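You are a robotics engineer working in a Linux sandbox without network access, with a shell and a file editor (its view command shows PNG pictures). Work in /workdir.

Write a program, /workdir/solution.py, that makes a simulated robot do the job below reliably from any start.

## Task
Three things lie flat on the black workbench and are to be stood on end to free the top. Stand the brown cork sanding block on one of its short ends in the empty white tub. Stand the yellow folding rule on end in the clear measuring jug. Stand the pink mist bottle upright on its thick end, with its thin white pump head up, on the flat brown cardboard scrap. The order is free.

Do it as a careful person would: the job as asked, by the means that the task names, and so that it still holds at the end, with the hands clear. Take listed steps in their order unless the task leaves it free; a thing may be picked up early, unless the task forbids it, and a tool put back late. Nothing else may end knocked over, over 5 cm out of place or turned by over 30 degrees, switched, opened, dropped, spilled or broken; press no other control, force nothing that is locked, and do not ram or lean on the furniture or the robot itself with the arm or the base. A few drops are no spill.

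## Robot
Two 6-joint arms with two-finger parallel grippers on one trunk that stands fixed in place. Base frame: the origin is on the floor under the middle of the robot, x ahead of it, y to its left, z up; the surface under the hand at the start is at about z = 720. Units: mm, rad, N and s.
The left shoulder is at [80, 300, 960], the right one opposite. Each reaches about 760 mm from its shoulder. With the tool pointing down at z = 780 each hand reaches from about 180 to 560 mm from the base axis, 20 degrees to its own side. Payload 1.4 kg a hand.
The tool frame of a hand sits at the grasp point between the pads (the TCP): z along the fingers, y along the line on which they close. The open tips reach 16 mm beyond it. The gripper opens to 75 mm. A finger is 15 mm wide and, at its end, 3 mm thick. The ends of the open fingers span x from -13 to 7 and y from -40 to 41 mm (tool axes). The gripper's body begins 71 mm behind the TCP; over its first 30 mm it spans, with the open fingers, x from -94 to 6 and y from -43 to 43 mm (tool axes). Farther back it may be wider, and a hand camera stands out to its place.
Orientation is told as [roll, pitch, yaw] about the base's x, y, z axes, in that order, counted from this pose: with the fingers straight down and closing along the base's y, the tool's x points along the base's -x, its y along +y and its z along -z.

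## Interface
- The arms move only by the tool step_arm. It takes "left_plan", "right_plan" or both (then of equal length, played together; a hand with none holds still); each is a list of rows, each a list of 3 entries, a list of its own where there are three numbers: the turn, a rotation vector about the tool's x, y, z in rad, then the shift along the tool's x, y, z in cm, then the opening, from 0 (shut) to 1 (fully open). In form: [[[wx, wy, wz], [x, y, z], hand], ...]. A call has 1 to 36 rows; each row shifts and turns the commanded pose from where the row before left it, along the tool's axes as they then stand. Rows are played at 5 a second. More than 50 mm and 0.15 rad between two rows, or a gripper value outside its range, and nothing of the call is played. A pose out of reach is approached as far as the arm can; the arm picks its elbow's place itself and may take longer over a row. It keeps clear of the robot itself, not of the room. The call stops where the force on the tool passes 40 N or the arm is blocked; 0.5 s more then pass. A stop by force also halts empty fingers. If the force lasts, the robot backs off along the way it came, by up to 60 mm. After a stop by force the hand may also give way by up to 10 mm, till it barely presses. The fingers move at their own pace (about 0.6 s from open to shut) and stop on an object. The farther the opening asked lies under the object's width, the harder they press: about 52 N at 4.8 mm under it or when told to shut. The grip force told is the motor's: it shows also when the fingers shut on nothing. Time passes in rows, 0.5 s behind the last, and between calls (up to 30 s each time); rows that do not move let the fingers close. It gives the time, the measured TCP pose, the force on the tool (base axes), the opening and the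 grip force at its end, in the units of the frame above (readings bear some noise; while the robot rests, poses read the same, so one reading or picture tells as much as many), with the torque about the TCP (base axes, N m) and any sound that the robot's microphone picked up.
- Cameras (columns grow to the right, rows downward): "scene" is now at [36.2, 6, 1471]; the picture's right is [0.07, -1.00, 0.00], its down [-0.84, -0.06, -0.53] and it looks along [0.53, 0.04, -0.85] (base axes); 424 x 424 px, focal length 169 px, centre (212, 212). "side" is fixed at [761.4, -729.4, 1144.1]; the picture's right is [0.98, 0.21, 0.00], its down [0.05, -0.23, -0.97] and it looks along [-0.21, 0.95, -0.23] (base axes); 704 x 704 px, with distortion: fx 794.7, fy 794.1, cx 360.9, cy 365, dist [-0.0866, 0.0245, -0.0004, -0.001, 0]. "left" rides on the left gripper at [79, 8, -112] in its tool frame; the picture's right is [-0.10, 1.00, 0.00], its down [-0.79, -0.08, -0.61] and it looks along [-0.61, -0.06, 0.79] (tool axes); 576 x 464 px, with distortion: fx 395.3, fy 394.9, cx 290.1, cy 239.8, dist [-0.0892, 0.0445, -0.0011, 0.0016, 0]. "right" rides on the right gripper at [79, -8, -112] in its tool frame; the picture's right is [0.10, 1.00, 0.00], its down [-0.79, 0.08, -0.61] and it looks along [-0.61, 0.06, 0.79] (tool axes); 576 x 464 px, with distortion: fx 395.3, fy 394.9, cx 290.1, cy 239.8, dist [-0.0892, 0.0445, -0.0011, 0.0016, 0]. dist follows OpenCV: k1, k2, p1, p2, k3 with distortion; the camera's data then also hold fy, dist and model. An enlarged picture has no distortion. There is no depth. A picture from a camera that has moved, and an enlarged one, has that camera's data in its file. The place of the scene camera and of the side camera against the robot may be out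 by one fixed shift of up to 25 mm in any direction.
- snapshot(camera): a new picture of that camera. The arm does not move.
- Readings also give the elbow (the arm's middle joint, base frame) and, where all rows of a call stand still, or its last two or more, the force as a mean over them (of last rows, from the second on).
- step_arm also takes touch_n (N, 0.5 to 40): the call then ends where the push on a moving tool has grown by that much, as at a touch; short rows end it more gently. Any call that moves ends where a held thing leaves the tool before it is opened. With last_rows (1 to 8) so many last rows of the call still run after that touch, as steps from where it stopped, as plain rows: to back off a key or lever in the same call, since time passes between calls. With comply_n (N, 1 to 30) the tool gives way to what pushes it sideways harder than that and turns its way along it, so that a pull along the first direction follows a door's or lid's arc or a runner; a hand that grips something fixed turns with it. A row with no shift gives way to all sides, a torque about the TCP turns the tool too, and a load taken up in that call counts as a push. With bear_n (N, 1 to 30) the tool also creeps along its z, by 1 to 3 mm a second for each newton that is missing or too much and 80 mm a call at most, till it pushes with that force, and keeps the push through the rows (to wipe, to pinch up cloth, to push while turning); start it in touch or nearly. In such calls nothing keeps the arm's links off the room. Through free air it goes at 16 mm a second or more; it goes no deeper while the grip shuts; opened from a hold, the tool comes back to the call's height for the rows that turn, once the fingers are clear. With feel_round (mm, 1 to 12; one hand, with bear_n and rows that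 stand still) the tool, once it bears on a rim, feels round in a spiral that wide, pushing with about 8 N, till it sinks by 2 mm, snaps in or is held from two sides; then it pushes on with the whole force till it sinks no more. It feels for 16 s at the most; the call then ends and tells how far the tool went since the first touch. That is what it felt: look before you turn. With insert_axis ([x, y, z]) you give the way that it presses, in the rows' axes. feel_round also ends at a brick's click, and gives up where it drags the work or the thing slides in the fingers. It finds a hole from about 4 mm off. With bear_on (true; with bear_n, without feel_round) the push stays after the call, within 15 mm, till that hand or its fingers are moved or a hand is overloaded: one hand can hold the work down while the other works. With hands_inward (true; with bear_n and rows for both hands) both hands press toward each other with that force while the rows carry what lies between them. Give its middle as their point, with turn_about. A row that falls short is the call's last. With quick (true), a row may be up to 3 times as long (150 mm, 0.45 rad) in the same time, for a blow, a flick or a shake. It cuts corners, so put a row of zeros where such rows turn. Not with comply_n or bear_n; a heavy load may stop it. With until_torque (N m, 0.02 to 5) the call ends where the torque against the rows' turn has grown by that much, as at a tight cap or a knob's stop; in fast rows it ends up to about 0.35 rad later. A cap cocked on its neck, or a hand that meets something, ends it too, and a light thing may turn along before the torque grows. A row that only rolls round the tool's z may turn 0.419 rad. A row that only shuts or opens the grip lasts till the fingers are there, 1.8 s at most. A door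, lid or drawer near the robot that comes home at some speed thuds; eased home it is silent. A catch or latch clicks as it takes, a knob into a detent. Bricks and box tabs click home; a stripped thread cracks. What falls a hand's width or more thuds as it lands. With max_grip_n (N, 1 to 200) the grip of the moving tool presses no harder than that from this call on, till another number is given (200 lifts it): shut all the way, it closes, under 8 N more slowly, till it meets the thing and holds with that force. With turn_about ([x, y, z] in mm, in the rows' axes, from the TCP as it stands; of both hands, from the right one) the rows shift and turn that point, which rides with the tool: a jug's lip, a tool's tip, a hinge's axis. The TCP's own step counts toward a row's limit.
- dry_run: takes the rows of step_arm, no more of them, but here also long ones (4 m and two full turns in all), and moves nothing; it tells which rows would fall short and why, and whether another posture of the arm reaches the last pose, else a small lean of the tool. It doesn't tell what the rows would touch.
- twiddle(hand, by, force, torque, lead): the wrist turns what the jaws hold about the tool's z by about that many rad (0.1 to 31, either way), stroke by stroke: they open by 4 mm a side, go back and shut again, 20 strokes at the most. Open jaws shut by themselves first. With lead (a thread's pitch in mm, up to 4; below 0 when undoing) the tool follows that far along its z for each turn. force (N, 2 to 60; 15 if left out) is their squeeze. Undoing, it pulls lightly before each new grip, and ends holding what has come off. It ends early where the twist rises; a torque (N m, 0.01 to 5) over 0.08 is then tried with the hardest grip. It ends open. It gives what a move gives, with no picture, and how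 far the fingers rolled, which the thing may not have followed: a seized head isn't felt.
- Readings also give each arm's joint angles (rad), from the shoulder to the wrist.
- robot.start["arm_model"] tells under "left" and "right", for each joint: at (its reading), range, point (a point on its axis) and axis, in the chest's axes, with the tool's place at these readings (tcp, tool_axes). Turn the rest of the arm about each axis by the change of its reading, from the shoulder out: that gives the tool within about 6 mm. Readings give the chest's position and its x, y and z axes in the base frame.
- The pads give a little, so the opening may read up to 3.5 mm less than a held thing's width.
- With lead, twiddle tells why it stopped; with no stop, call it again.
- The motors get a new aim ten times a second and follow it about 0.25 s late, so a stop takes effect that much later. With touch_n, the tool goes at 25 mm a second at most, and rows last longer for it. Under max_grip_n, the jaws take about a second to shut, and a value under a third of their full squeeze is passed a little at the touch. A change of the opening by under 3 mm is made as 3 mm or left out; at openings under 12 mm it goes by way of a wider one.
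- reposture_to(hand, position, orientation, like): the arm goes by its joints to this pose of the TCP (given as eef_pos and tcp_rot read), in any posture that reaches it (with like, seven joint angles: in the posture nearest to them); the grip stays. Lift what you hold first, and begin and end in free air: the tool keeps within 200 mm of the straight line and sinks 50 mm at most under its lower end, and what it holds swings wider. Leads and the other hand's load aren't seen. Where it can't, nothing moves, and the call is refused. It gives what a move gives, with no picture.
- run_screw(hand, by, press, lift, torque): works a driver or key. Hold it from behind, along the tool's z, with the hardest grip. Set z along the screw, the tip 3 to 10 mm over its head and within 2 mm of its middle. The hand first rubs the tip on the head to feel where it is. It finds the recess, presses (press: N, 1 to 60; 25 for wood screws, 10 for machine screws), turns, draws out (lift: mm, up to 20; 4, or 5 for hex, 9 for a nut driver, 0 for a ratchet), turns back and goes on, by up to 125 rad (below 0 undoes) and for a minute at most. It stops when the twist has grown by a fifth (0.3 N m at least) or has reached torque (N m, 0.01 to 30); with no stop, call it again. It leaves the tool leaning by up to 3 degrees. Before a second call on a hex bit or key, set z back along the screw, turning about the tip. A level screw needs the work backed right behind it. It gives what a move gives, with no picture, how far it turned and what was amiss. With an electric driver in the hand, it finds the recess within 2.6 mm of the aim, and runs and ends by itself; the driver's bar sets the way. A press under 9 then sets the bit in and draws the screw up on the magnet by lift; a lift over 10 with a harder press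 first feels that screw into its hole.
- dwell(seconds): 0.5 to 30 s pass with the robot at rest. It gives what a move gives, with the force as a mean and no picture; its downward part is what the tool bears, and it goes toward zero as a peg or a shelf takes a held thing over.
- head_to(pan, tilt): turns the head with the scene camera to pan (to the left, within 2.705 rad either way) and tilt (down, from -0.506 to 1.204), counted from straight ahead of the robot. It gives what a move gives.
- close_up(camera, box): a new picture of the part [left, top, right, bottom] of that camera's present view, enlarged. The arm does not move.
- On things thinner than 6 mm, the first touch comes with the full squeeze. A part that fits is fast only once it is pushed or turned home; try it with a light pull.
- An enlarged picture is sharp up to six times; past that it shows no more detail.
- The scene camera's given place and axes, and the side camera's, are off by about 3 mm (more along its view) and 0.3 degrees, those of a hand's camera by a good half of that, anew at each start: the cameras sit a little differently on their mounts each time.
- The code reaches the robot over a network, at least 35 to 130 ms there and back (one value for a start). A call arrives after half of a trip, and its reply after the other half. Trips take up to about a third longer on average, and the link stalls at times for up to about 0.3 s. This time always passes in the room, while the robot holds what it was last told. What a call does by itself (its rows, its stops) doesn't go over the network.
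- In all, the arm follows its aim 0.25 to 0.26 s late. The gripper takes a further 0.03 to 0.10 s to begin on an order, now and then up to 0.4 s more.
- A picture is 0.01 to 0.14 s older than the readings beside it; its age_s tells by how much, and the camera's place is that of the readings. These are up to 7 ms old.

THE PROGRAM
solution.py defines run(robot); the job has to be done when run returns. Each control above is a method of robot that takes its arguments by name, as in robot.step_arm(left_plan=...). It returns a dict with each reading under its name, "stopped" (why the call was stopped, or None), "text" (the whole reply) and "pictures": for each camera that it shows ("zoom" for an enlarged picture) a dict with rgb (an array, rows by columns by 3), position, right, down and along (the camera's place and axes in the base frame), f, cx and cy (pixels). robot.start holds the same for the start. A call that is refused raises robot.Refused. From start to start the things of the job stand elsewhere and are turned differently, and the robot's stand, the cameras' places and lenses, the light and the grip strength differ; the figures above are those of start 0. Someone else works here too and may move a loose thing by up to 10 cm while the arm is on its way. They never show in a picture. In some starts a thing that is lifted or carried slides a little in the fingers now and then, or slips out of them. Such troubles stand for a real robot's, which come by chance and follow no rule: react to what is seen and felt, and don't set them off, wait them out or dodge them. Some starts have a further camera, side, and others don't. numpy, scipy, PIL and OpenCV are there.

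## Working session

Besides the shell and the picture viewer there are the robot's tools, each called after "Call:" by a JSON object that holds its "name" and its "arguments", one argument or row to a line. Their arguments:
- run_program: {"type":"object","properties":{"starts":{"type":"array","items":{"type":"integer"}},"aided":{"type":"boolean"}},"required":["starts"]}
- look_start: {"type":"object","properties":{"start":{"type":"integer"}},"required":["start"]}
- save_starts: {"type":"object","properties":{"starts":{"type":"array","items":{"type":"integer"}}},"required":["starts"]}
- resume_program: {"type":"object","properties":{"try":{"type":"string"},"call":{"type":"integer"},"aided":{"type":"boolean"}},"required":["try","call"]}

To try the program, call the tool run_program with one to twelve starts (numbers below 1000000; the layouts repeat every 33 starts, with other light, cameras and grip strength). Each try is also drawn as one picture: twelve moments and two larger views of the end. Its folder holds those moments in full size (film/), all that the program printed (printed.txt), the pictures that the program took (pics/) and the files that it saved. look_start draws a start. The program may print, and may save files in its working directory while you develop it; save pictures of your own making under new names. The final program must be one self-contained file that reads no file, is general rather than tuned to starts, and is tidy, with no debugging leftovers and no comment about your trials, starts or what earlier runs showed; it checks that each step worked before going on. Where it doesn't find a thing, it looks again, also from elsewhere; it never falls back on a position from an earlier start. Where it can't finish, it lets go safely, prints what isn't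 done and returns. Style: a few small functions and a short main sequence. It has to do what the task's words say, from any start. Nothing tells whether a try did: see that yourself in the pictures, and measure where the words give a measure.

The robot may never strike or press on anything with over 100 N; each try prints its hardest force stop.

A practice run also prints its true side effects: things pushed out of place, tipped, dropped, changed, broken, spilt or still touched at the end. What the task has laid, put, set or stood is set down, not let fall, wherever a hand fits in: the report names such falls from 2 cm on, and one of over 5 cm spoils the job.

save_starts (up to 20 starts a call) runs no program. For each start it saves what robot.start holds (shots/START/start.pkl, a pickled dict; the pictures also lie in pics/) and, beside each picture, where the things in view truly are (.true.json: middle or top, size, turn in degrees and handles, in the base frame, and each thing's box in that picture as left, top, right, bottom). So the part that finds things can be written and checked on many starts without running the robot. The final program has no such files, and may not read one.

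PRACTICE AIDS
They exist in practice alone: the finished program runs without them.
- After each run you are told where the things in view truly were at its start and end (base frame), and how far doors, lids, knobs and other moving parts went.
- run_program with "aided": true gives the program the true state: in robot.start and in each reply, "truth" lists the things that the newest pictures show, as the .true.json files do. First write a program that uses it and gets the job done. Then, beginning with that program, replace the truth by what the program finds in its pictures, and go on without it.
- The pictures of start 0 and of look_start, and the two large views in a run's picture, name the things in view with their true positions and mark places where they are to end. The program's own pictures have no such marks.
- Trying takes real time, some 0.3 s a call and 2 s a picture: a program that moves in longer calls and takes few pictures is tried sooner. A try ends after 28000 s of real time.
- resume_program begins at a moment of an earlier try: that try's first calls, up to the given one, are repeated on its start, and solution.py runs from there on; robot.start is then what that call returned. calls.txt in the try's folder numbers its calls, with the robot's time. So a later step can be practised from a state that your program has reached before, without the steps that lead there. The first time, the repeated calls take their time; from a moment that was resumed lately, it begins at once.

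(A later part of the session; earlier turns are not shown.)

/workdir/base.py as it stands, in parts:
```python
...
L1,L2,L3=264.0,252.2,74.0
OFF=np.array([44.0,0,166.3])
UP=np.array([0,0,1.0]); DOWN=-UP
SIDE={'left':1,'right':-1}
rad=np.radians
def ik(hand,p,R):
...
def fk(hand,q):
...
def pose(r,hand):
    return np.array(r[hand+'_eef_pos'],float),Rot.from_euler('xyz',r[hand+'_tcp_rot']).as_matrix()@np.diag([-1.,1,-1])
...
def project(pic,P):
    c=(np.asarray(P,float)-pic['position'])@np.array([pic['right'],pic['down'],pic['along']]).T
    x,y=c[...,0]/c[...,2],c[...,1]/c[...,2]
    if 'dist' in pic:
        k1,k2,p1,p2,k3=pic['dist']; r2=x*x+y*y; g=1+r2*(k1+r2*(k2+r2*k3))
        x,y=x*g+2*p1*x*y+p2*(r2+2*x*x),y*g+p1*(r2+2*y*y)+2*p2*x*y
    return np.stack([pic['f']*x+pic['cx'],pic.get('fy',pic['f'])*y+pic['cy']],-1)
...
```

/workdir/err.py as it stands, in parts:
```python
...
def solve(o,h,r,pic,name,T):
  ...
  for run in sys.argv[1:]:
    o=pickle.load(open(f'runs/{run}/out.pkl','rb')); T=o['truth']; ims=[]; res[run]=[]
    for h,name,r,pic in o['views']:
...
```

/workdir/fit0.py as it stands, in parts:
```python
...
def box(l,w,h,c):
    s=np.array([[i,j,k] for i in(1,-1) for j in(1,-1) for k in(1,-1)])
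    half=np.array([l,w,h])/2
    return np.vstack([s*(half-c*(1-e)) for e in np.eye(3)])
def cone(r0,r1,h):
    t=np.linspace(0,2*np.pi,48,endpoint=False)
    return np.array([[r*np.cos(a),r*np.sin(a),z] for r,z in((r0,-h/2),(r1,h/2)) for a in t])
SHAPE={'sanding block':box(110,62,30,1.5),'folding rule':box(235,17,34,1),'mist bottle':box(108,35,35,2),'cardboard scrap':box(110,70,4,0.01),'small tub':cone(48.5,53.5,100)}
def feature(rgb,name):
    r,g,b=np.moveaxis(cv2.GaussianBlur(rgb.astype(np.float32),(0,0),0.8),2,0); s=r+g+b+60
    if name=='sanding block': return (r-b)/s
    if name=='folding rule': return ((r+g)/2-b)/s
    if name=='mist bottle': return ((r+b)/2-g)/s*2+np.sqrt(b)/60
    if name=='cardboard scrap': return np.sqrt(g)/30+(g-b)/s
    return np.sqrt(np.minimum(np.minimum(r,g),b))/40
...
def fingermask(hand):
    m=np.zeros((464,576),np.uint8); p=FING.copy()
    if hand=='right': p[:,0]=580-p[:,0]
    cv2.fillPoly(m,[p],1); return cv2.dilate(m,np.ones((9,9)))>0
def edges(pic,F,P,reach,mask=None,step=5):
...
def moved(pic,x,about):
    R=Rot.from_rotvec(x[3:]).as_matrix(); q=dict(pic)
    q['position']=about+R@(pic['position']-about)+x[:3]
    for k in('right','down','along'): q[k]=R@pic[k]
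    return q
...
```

View /workdir/m.png

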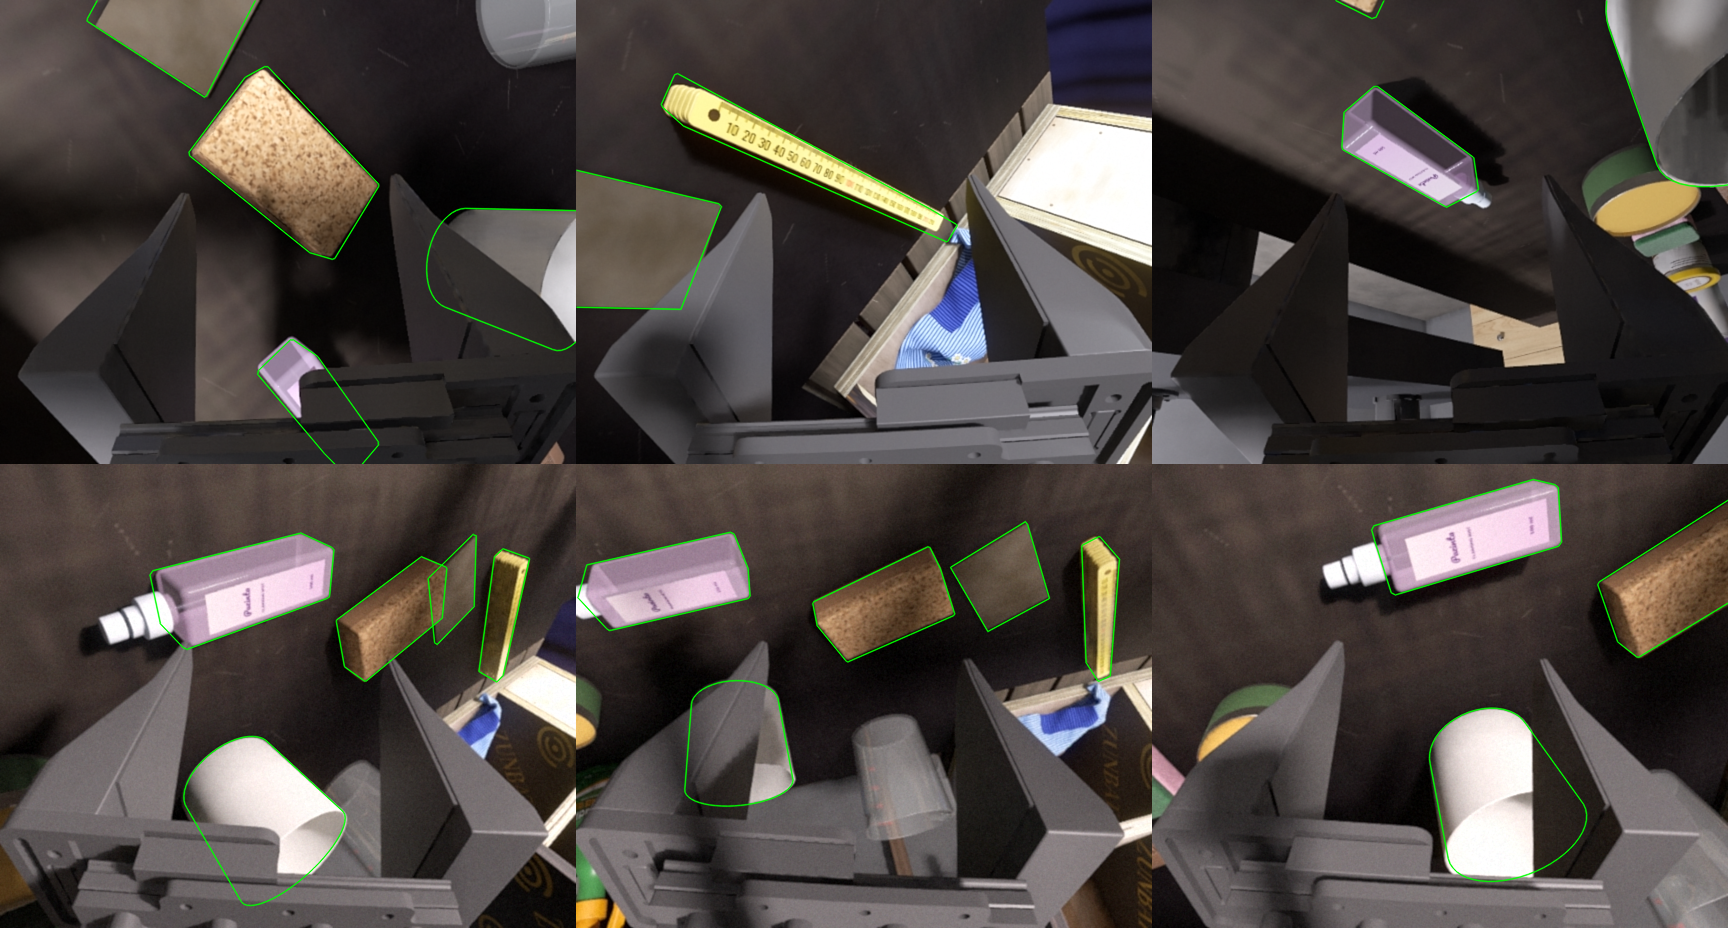

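```bash
cd /workdir; cat > ba.py <<'E'
from fit0 import *
import sys
np.set_printoptions(suppress=True,linewidth=200)
def rule(l,w,h,c):
    return np.array([[i*(l/2-a),j*(w/2-b),k*h/2] for i in(1,-1) for j in(1,-1) for k in(1,-1) for a,b in((0,c),(c*0.3,c*0.3),(c,0))])
S0=np.array([110,62,30,1.5, 235,17,34,5, 108,35,35,2, 110,70,4, 48.5,53.5,100.])
NAMES=list(SHAPE)
def shapes(s):
    return dict(zip(NAMES,[box(*s[:4]),rule(*s[4:8]),box(*s[8:12]),box(*s[12:15],0.01),cone(*s[15:18])]))
def place(T,sh,n,d):
    t=T[n]; yaw=rad(t['yaw']+(90 if n=='mist bottle' else 0)+d[2]); c=np.array(t['centre'],float)+[d[0],d[1],0]; c[2]=720-sh[n][:,2].min()
    return c+sh[n]@Rot.from_rotvec(yaw*UP).as_matrix().T
def truecam(h,r,pic,a,v=np.zeros(6)):
    p,R=pose(r,h); q,_=ik(h,p,R)
    pt,Rt=fk(h,q+a[:6]); pt=pt+Rt@a[6:9]; Rt=Rt@Rot.from_rotvec(a[9:12]).as_matrix()
    return moved(pic,np.r_[pt-p+v[:3],(Rot.from_rotvec(v[3:])*Rot.from_matrix(Rt@R.T)).as_rotvec()],p)
def edges2(pic,F,P,reach,mask,step=8):
    X,N,e=edges(pic,F,P,reach,mask,step)
    # barycentric weights
    from scipy.optimize import nnls
    uv=project(pic,P); hull=cv2.convexHull(uv.astype(np.float32),returnPoints=False)[:,0]; A=P[hull];B=P[np.roll(hull,-1)]
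    t=np.clip(((X[:,None]-A)*(B-A)).sum(-1)/((B-A)**2).sum(-1),0,1); k=np.linalg.norm(A+t[...,None]*(B-A)-X[:,None],axis=-1).argmin(1)
    return hull[k],np.roll(hull,-1)[k],t[np.arange(len(X)),k][:,None],N,e
run=sys.argv[1]; o=pickle.load(open(f'runs/{run}/out.pkl','rb')); T=o['truth']; V=o['views']
from err import solve
ini=[solve(o,h,r,pic,name,T) for h,name,r,pic in V]
A={}
for h in SIDE:
    def f(a):
        out=[a[:6]/rad(2)*.3,a[6:9]/3*.3,a[9:]/rad(1)*.3]
        for (hh,name,r,pic),(x,md,n,sd) in zip(V,ini):
            if hh==h:
                c=truecam(h,r,pic,a); d=moved(pic,x,pose(r,h)[0]); P=np.array(T[name]['centre'])+np.eye(3)*60
                out.append((project(c,P)-project(d,P)).ravel()/3)
        return np.concatenate(out)
    A[h]=least_squares(f,np.zeros(12),loss='cauchy').x
s=S0.copy(); D=np.zeros((5,3)); W=np.zeros((len(V),6))
FS=[{n:feature(v[3]['rgb'],n) for n in NAMES} for v in V]
from scipy.sparse import lil_matrix
for reach in (10,6,4,3):
    sh=shapes(s); E=[]
    for i,(h,name,r,pic) in enumerate(V):
        c=truecam(h,r,pic,A[h],W[i]); Ei=[]
        for k,n in enumerate(NAMES):
            if n=='small tub' and run.endswith('23'): continue
            P=place(T,sh,n,D[k]); d=P.mean(0)-c['position']
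            if ((P-c['position'])@c['along']).min()<60 or d@c['along']/np.linalg.norm(d)<0.75: continue
            e=edges2(c,FS[i][n],P,reach,fingermask(h))
            if len(e[0]): Ei.append((k,e))
        E.append(Ei)
    def unpack(x): return {'left':x[:12],'right':x[12:24]},x[24:42],x[42:57].reshape(5,3),x[57:].reshape(-1,6)
    def f(x):
        A,s,D,W=unpack(x); sh=shapes(s); Ps=[place(T,sh,n,D[k]) for k,n in enumerate(NAMES)]; out=[]
        for i,(h,name,r,pic) in enumerate(V):
            c=truecam(h,r,pic,A[h],W[i])
            for k,(a,b,t,N,e) in E[i]:
                z=((project(c,Ps[k][a]*(1-t)+Ps[k][b]*t)-e)*N).sum(1); out.append(np.sign(z)*np.sqrt(np.log1p(z*z)))
        for a in A.values(): out+=[a[:6]/rad(2),a[6:9]/4,a[9:]/rad(2)]
        return np.concatenate(out+[(s-S0)/1.0,D.ravel()/0.3,(W/[3,3,3,.015,.015,.015]).ravel()])
    x=np.r_[A['left'],A['right'],s,D.ravel(),W.ravel()]; n=len(f(x)); J=lil_matrix((n,len(x))); J[:,:57]=1; j=0
    for i in range(len(V)):
        m=sum(len(e[0]) for k,e in E[i]); J[j:j+m,57+6*i:63+6*i]=1; j+=m
    J[n-W.size:,57:]=np.eye(W.size)
    J=J.tocsr()
    from scipy.optimize._numdiff import approx_derivative,group_columns
    g=group_columns(J)
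    for it in range(4):
        Jm=approx_derivative(f,x,method='2-point',abs_step=1e-5,sparsity=(J,g)).toarray(); x=x-np.linalg.lstsq(Jm,f(x),rcond=None)[0]
    A,s,D,W=unpack(x)
print('shapes',s.round(1)); print(D.round(1).tolist())
for h in SIDE: print(h,'dq',np.degrees(A[h][:6]).round(2),'tool',A[h][6:9].round(1),np.degrees(A[h][9:]).round(2))
res=[]
for i,(h,name,r,pic) in enumerate(V):
    p,R=pose(r,h); q,_=ik(h,p,R); c=truecam(h,r,pic,A[h],W[i])
    B=lambda c:np.array([c['right'],c['down'],c['along']]).T
    dR=B(c)@np.linalg.inv(B(pic)); pt=c['position']+dR@(p-pic['position']); rv=Rot.from_matrix(dR).as_rotvec()
    res.append((h,q,pt-p,rv,r,sum(len(e[0]) for k,e in E[i])))
    if len(sys.argv)>2: print(h[0],np.degrees(q).round(0),'dp',(pt-p).round(0),'dr',np.degrees(rv).round(1),'tool',np.degrees(R.T@rv).round(1),'res',W[i,:3].round(1),np.degrees(W[i,3:]).round(1))
print('res rms',np.sqrt((W[:,:3]**2).mean(0)).round(1),np.degrees(np.sqrt((W[:,3:]**2).mean(0))).round(2))
pickle.dump(res,open(f'ba_{run}.pkl','wb'))
E
time python3 ba.py 005_start4 v; python3 ba.py 005_start23
```

```text
shapes [112.3  65.2  29.2   1.  236.7  20.   34.6   4.1 104.6  35.3  35.1   2.6 109.2  70.1   4.1  49.8  55.7 100.9]
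[[-0.3, -0.4, -0.0], [-0.3, -0.0, 0.3], [-0.1, 0.7, 0.1], [0.0, 0.3, -0.0], [0.2, -0.6, 0.0]]
left dq [ 0.09 -0.81 -1.12  2.5   0.55  1.79] tool [-1.   1.2  1.8] [-0.43  0.36  1.65]
right dq [-0.15  0.49  1.03  1.02 -2.76  2.38] tool [-0.3  2.8 -0.5] [0.81 0.51 2.18]
l [-53.  69. 111.  30.  35.  60.] dp [ 7.  6. -0.] dr [ 4.3  1.6 -2.7] tool [1.4 1.4 4.9] res [4.5 3.9 0.9] [ 0.   0.6 -0.2]
l [-18.  53.  84.  56.  43.   3.] dp [-1.  0.  4.] dr [ 2.7  3.2 -2.3] tool [-1.4  1.3  4.4] res [ 0.6 -5.2  2.7] [ 0.2 -1.  -0.2]
l [-34.  46.  57.  77. -25.  89.] dp [-1.  5. -5.] dr [ 0.9 -0.4 -2.5] tool [1.2 0.9 2.3] res [ 1.5  2.2 -1.7] [-0.1 -0.1  0.3]
l [-37.  84. 127.  14.   6. -75.] dp [-1.  7. -6.] dr [ 3.9  1.7 -2.1] tool [-3.4  0.3  3.3] res [0.4 1.4 0.8] [0.4 0.4 0.5]
l [12. 74. 99. 46. -1. 98.] dp [ 0. -6. -6.] dr [ 0.6  2.3 -3.2] tool [ 2.2 -0.3  3.3] res [ 2.4 -6.4 -2.8] [-0.8  0.3 -0.2]
l [-43.  75. 112.  29. -20.  67.] dp [ 3.  5. -7.] dr [ 2.6 -0.8 -2.5] tool [1.5 2.  2.6] res [ 3.   3.2 -3.1] [ 0.4  0.1 -0. ]
l [-50.  50.  58.  87.  28.  81.] dp [ 7.  3. -1.] dr [ 3.3  2.2 -3.1] tool [1.9 1.  4.5] res [ 6.5 -0.4  0.3] [0.2 0.4 0.2]
l [ 6. 46. 57. 69.  0. 13.] dp [-2.  0.  7.] dr [ 2.7  2.4 -2.5] tool [-1.9  2.6  3.1] res [ 3.  -3.7  9.1] [ 1.4 -0.3  0.6]
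l [-44.  62.  70.  72.  -0.  33.] dp [ 4.  5. -1.] dr [ 3.2  1.1 -3.3] tool [0.9 3.1 3.5] res [ 4.3 -0.1  0.7] [ 0.5  0.6 -0.2]
l [-35.  49.  60.  80.   9. -81.] dp [-8.  4. -7.] dr [ 1.4  4.4 -2.6] tool [-3.6  2.   3.3] res [-3.4 -4.7 -4.6] [-0.6  1.8  0.7]
l [  1.  63.  68.  77.   0. -63.] dp [-3.  3. -4.] dr [ 0.2  3.  -3.4] tool [-2.6  1.6  3.4] res [ 4.7 -1.2 -1.1] [-0.6  0.3 -0.1]
l [-58.  50.  64.  70.  12. -84.] dp [ 4. 11. -4.] dr [ 3.7  0.9 -3.2] tool [-2.9 -0.6  4. ] res [ 4.7  1.6 -0.7] [ 0.5 -0.5 -0.1]
l [-24.  55.  79.  63. -12.  52.] dp [-0.  5.  0.] dr [ 2.   0.7 -3.3] tool [0.9 2.3 3. ] res [1.4 1.7 2.2] [ 0.3 -0.  -0.1]
l [-1. 70. 94. 51.  1. 80.] dp [ 0. -3. -4.] dr [ 1.1  2.5 -3.4] tool [2.4 0.5 3.6] res [ 2.2 -4.2 -1.2] [-0.8  0.6 -0.3]
l [-39.  42.  57.  77. -26.  47.] dp [-7.  6. -2.] dr [ 1.1  0.7 -3.8] tool [1.6 2.3 2.9] res [-5.7  1.7  0.8] [ 0.   0.7 -0.8]
l [-38.  64.  88.  52.  15. -20.] dp [ 0.  7. -2.] dr [ 3.2  1.6 -3.3] tool [-1.4  1.9  4.3] res [ 0.8 -0.1 -0.2] [-0.2 -0.2 -0.4]
r [41. 65. 85. 44.  7. 63.] dp [ 2. -6. -3.] dr [-2.8  1.9 -5.1] tool [ 3.9 -1.5  4.6] res [0.2 2.2 0.5] [-0.5  0.   0.2]
r [ 40.  72. 100.  45.   2. -30.] dp [ -3. -12.  -0.] dr [-2.9  0.7 -4.9] tool [1.5 3.5 4.3] res [ 3.8 -0.3  0.9] [0.  1.  0.6]
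r [ 43.  75. 101.  32.  17.  48.] dp [ 3. -8. -6.] dr [-3.   2.9 -5.1] tool [ 4.  -0.3  5.2] res [ 2.1 -1.2 -1.7] [-0.2  0.4  0.1]
r [ 42.  43.  59.  81.   3. -41.] dp [ -6. -10.   3.] dr [-4.4 -2.3 -6.1] tool [2.5 3.3 6.6] res [-1.   1.3 -0.5] [-0.2 -0.6 -1.8]
r [53. 52. 54. 79. -3. 92.] dp [ 5. -7. -3.] dr [-3.3 -0.5 -4.8] tool [ 2.5 -3.2  4.2] res [-1.2  1.9 -0.6] [-0.8 -0.4  0.2]
r [ 51.  55.  76.  68. -18.  69.] dp [ 2. -6.  0.] dr [-2.5 -2.1 -3.9] tool [ 2.8 -2.4  3.5] res [-0.7  2.8 -0.2] [-0.2 -0.7  0.9]
r [ 56.  51.  75.  45. -16. -33.] dp [ -2. -15.   1.] dr [-1.8 -0.6 -5.1] tool [1.6 3.6 3.7] res [ 1.3 -2.6  1.2] [-0.5  0.8  0.5]
r [ 56.  48.  62.  81. -12.  29.] dp [ 1. -7. -2.] dr [-2.7 -2.  -4.2] tool [3.5 0.4 4.1] res [ 0.1  1.  -3.2] [0.4 0.2 0.3]
r [29. 26. 37. 81. 43. 62.] dp [ 3. -3. -4.] dr [-6.   3.8 -2.8] tool [ 3.9 -1.7  6.3] res [2.3 2.6 0.6] [-1.   0.5  0.1]
r [ 35.  61.  85.  62.   7. 104.] dp [ 7. -9. -3.] dr [-3.6  0.8 -4.5] tool [ 1.4 -3.3  4.6] res [4.4 2.3 1. ] [-0.6 -0.3  0.2]
r [40. 57. 85. 28. 22.  4.] dp [ -3. -12.  -4.] dr [-3.5  3.4 -5.5] tool [3.7 2.7 5.8] res [-0.3 -3.5 -0. ] [-0.6  1.  -0.1]
r [ 25.  46.  64.  85.  18. -97.] dp [ -4. -13.  -0.] dr [-4.5  1.  -4.5] tool [-1.4  2.4  5.8] res [ 4.7  0.9 -2.7] [ 0.2  0.9 -0.7]
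r [44. 67. 81. 61. 10.  5.] dp [ -1. -11.  -1.] dr [-3.8  0.9 -4.8] tool [3.5 2.3 4.5] res [ 1.5 -2.1  0.7] [-0.2  0.5  0.5]
r [ 16.  74. 115.  28.  37.  23.] dp [-1. -5. -4.] dr [-3.3  4.7 -4. ] tool [3.8 1.  5.7] res [ 3.7  0.6 -0.6] [0.  0.5 0.3]
r [ 58.  71.  87.  51. -10.  63.] dp [ 3. -9. -2.] dr [-1.8  0.4 -4.8] tool [ 3.3 -1.2  3.8] res [-0.7 -0.3 -0.2] [-0.1  0.1  0.6]
r [24. 65. 88. 60. 14. 38.] dp [ 1. -6.  0.] dr [-4.   2.2 -4.6] tool [ 4.2 -0.1  5. ] res [4.1 1.2 2.7] [-0.3  0.1  0.1]
res rms [3.1 2.6 2.4] [0.52 0.62 0.51]
shapes [113.1  65.4  29.9   1.5 237.1  21.2  34.5   5.1 105.1  35.6  36.3   2.7 109.8  68.7   2.4  48.5  53.5 100. ]
[[0.3, -0.4, -0.1], [-0.3, -0.1, 0.0], [-0.2, 0.4, 0.2], [0.1, 0.4, 0.4], [-0.0, 0.0, -0.0]]
left dq [-0.01  2.    2.56 -1.23  0.82 -1.66] tool [ 3.6 -1.   1.5] [ 0.06  0.06 -1.34]
right dq [-0.41  1.8   3.93 -3.68  1.56  2.28] tool [-0.2  5.  -3.7] [0.23 0.02 1.45]
res rms [2.4 2.3 3. ] [0.53 0.6  0.37]
real	0m26.848s
user	0m28.635s
sys	0m0.435s
```

```bash
cd /workdir; cat > fr.py <<'E'
from base import *
from scipy.optimize import least_squares
np.set_printoptions(suppress=True,linewidth=200)
def H(p,R): M=np.eye(4);M[:3,:3]=R;M[:3,3]=p;return M
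for run in('005_start4','005_start23'):
  o=pickle.load(open(f'runs/{run}/out.pkl','rb'))
  for h in SIDE:
    L=[l for l in o['log'] if l[0]==h]
    def errs(x):
        C=H(*fk(h,rad([55*SIDE[h],100,115,55,0,0])))  # placeholder, first entry unknown
        C=H(*fk(h,L[0][1]+x)); out=[]
        M=H(*pose(L[0][2],h))
        for _,q,r in L[1:]:
            C=C@np.linalg.inv(M)@H(*fk(h,q)); q0=ik(h,M[:3,3],M[:3,:3])[0]
            M=H(*pose(r,h)); qm=ik(h,M[:3,3],M[:3,:3])[0]
            out.append(np.r_[qm-q0,qm-ik(h,C[:3,3],C[:3,:3])[0]])
        return np.degrees(out)
    def f(x):
        E=errs(x[:6]); return ((E[:,6:]+x[6:12]*np.sign(E[:,:6])-x[12:])*(np.abs(E[:,:6])>2)).ravel()
    s=least_squares(f,np.zeros(18),loss='soft_l1',f_scale=0.2)
    print(run,h,'c0',np.degrees(s.x[:6]).round(1),'fric',s.x[6:12].round(2),'bias',s.x[12:].round(2),'rms',np.sqrt((s.fun.reshape(-1,6)**2).mean(0)).round(2))
E
python3 fr.py; python3 - <<'E'
import sys; sys.path.insert(0,'/workdir')
from base import *
ims=[]
for s in range(0,32,2):
    d=pickle.load(open(f'shots/{s}/start.pkl','rb')); pic=d['pictures']['left']; p,R=pose(d,'left')
    row=[]
    for y in(-37.5,37.5):
        u=project(pic,p+R@[7,y,16]); c=np.round(u).astype(int)
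        im=pic['rgb'][c[1]-20:c[1]+30,c[0]-25:c[0]+25]; im=cv2.resize((255*(im/255.)**0.5).astype(np.uint8),(150,150),interpolation=cv2.INTER_CUBIC)
        cv2.circle(im,tuple(((u-c+[25,20])*3).astype(int)),2,(255,0,0),-1); row.append(im)
    ims.append(np.hstack(row))
    if s<8: print(pic['f'],pic['cx'],pic['cy'],pic['rgb'].shape,(R.T@(pic['position']-p)).round(1),(R.T@pic['along']).round(3))
cv2.imwrite('m.png',np.vstack([np.hstack(ims[k:k+4]) for k in range(0,16,4)])[:,:,::-1])
E
```

```text
005_start4 left c0 [ 0.4 -0.2  0.1 -0.3  0.4 -0.4] fric [0.14 0.66 0.38 0.25 0.33 0.22] bias [-0.51  0.07  0.1   0.02  0.12  0.02] rms [0.09 0.18 0.14 0.17 0.17 0.17]
005_start4 right c0 [-4.  -0.1 -0.5  0.2 -0.1 -0.1] fric [0.13 0.72 0.49 0.28 0.34 0.33] bias [ 3.53  0.01  0.1  -0.2  -0.03 -0.04] rms [0.1  0.14 0.21 0.21 0.09 0.18]
005_start23 left c0 [-5.8  0.3  0.3  0.   0.2 -0.2] fric [0.22 0.74 0.56 0.28 0.31 0.2 ] bias [ 5.86  0.16 -0.54  0.32  0.05  0.13] rms [0.11 0.23 0.31 0.27 0.13 0.18]
005_start23 right c0 [ 0.1  0.  -0.2  0.2 -0.7 -0.1] fric [0.21 0.63 0.23 0.29 0.32 0.36] bias [ 0.05  0.08 -0.05 -0.17  0.19  0.06] rms [0.14 0.38 0.53 0.39 0.1  0.19]
395.3 290.1 239.8 (464, 576, 3) [  79.     7.3 -112.3] [-0.609 -0.058  0.791]
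395.3 290.1 239.8 (464, 576, 3) [  78.6    8.4 -112.5] [-0.608 -0.059  0.792]
395.3 290.1 239.8 (464, 576, 3) [  78.5    7.3 -112.4] [-0.608 -0.06   0.791]
395.3 290.1 239.8 (464, 576, 3) [  78.2    8.5 -112.7] [-0.608 -0.061  0.791]
```

View /workdir/m.png

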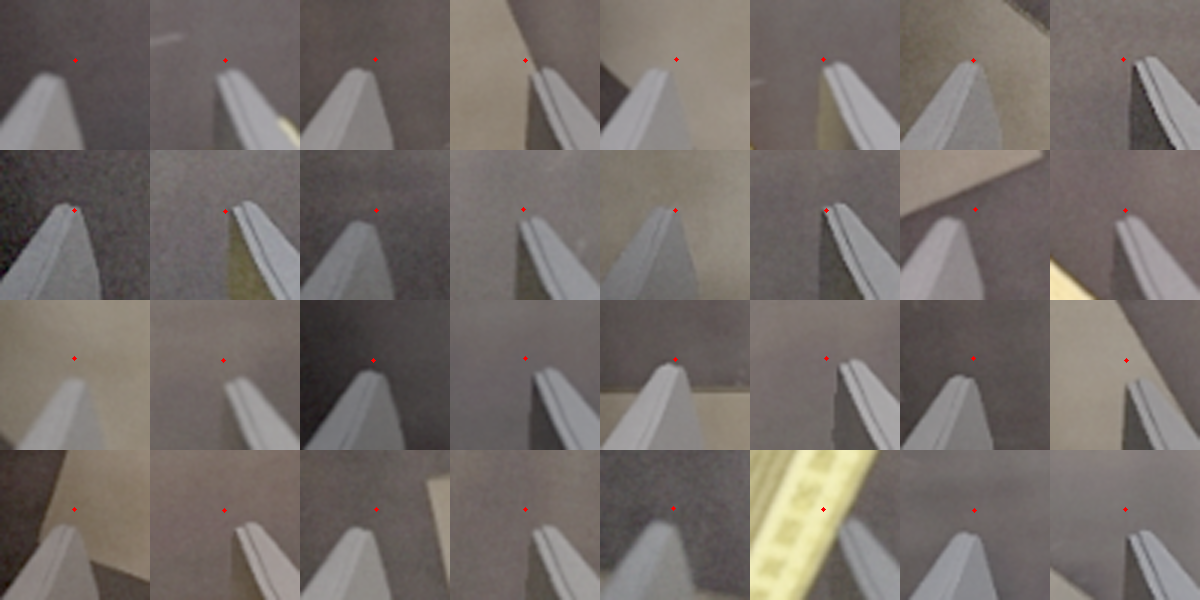

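```bash
cd /workdir; cat > grip.py <<'E'
from base import *
o=dict(pickle.load(open('runs/003_start0/out.pkl','rb')))
st=pickle.load(open('shots/0/start.pkl','rb'))
def back(pic,uv,p,R,axis,val):
    d=pic['along']+pic['right']*(uv[0]-pic['cx'])/pic['f']+pic['down']*(uv[1]-pic['cy'])/pic['f']
    c=R.T@(pic['position']-p); d=R.T@d; return c+d*(val-c[axis])/d[axis]
k=704/660
pic=o['z1']['pictures']['zoom']; p,R=pose(st,'left')
print('side view (near finger, y=-40..)')
for name,uv,y in [('tipL',(249,640),-40),('tipR',(275,640),-40),('L mid',(237,570),-45),('L top',(218,484),-45),('R1',(310,580),-40),('R2',(340,535),-55),('R3',(385,507),-75),('R4',(443,497),-85),('R4top',(443,468),-85),('plateL',(250,440),-43),('plateR',(432,450),-43),('plate top',(432,420),-43),('motorL',(300,350),0),('motorR',(425,330),0),('cam',(105,335),8),('camL',(72,333),8),('camB',(100,366),8),('j6R',(570,215),0),('j6B',(500,291),0),('j6T',(500,128),0),('j5',(375,70),-20),('box',(475,360),0)]:
    print(name,back(pic,np.array(uv)*k,p,R,1,y).round(0),end='; ')
pic=o['z5']['pictures']['zoom']; p,R=pose(o['m3'],'left')
print('\nfront view, width 38')
for name,uv,x in [('tipL in',(916,647),-5),('tipL out',(905,647),-5),('L out1',(878,595),-20),('L out2',(845,555),-45),('L out3',(810,532),-70),('L out4',(772,525),-90),('tipR in',(989,648),0),('tipR out',(1000,645),0),('R out1',(1012,570),12),('R out2',(1035,515),20),('R out3',(1035,467),20)]:
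    print(name,back(pic,(np.array(uv)-[660,0])*k,p,R,0,x).round(0),end='; ')
# cabinet
sc=st['pictures']['scene']; sd=st['pictures']['side']
def ray(pic,uv):
    K=np.array([[pic['f'],0,pic['cx']],[0,pic.get('fy',pic['f']),pic['cy']],[0,0,1]])
    x,y=cv2.undistortPoints(np.array([[uv]],float),K,pic.get('dist',np.zeros(5)))[0,0]
    d=pic['along']+x*pic['right']+y*pic['down']; return d/np.linalg.norm(d)
def tri(a,b):
    A=np.array([ray(sc,a),-ray(sd,b)]).T; t=np.linalg.lstsq(A,sd['position']-sc['position'],rcond=None)[0]
    return (sc['position']+t[0]*A[:,0]).round(0),(sd['position']-t[1]*A[:,1]).round(0)
print('\ncabinet top front right',tri((163,97),(481,153)),'bottom',tri((182,186),(470,523)))
w=pickle.load(open('runs/004_start0/out.pkl','rb'))
pic=w['near']['measuring jug']; im=cv2.resize((255*(pic['rgb']/255.)**0.6).astype(np.uint8),None,fx=2,fy=2,interpolation=cv2.INTER_CUBIC)
t=np.linspace(0,6.283,40)
def circ(c,r,z,col):
    for u in project(pic,np.c_[c[0]+r*np.cos(t),c[1]+r*np.sin(t),z+0*t]): cv2.circle(im,tuple((u*2).astype(int)),1,col,-1)
circ((766,70),59,865,(0,255,0));circ((766,70),48,720,(0,255,0));circ((717,-102),55,820,(0,255,0));circ((717,-102),49,720,(0,255,0))
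cv2.imwrite('m.png',im[150:720,150:,::-1])
E
python3 grip.py
```

```text
side view (near finger, y=-40..)
tipL [ 10. -40.  26.]; tipR [ -2. -40.  25.]; L mid [ 13. -45.  -8.]; L top [ 22. -45. -47.]; R1 [-20. -40.  -4.]; R2 [-39. -55. -29.]; R3 [-67. -75. -47.]; R4 [-96. -85. -55.]; R4top [-96. -85. -68.]; plateL [  7. -43. -68.]; plateR [-78. -43. -67.]; plate top [-78. -43. -81.]; motorL [  -2.    0. -103.]; motorR [ -62.    0. -114.]; cam [  98.    8. -105.]; camL [ 115.    8. -105.]; camB [101.   8. -90.]; j6R [-129.    0. -168.]; j6B [ -97.    0. -133.]; j6T [ -97.    0. -205.]; j5 [ -46.  -20. -230.]; box [ -86.    0. -102.]; 
front view, width 38
tipL in [ -5. -20.  25.]; tipL out [ -5. -26.  25.]; L out1 [-20. -33.  -1.]; L out2 [-45. -38. -24.]; L out3 [-70. -44. -37.]; L out4 [-90. -53. -43.]; tipR in [ 0. 14. 25.]; tipR out [ 0. 19. 23.]; R out1 [ 12.  22. -11.]; R out2 [ 20.  31. -36.]; R out3 [ 20.  31. -59.]; 
cabinet top front right (array([ 700.,  232., 1175.]), array([ 697.,  232., 1169.])) bottom (array([694., 235., 696.]), array([699., 237., 700.]))
```

View /workdir/m.png

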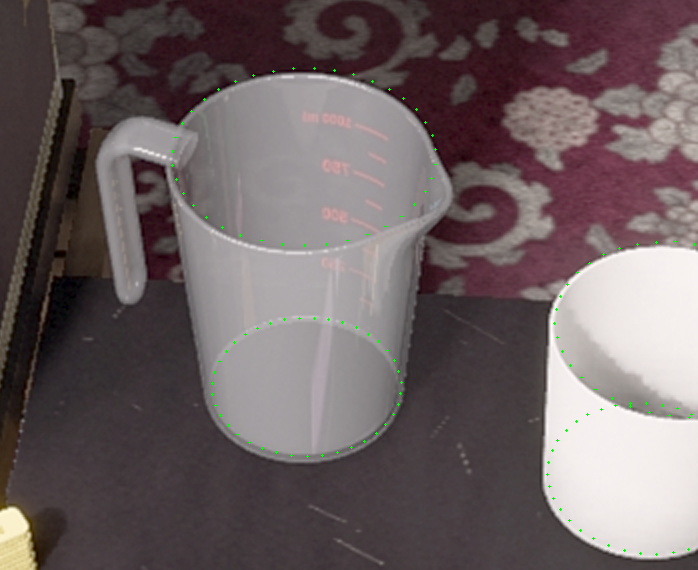

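```bash
cd /workdir; sed -i 's/^NV=16/NV=3/' e2.py; cat base.py e2.py > solution.py
```

```text
(no output)
```

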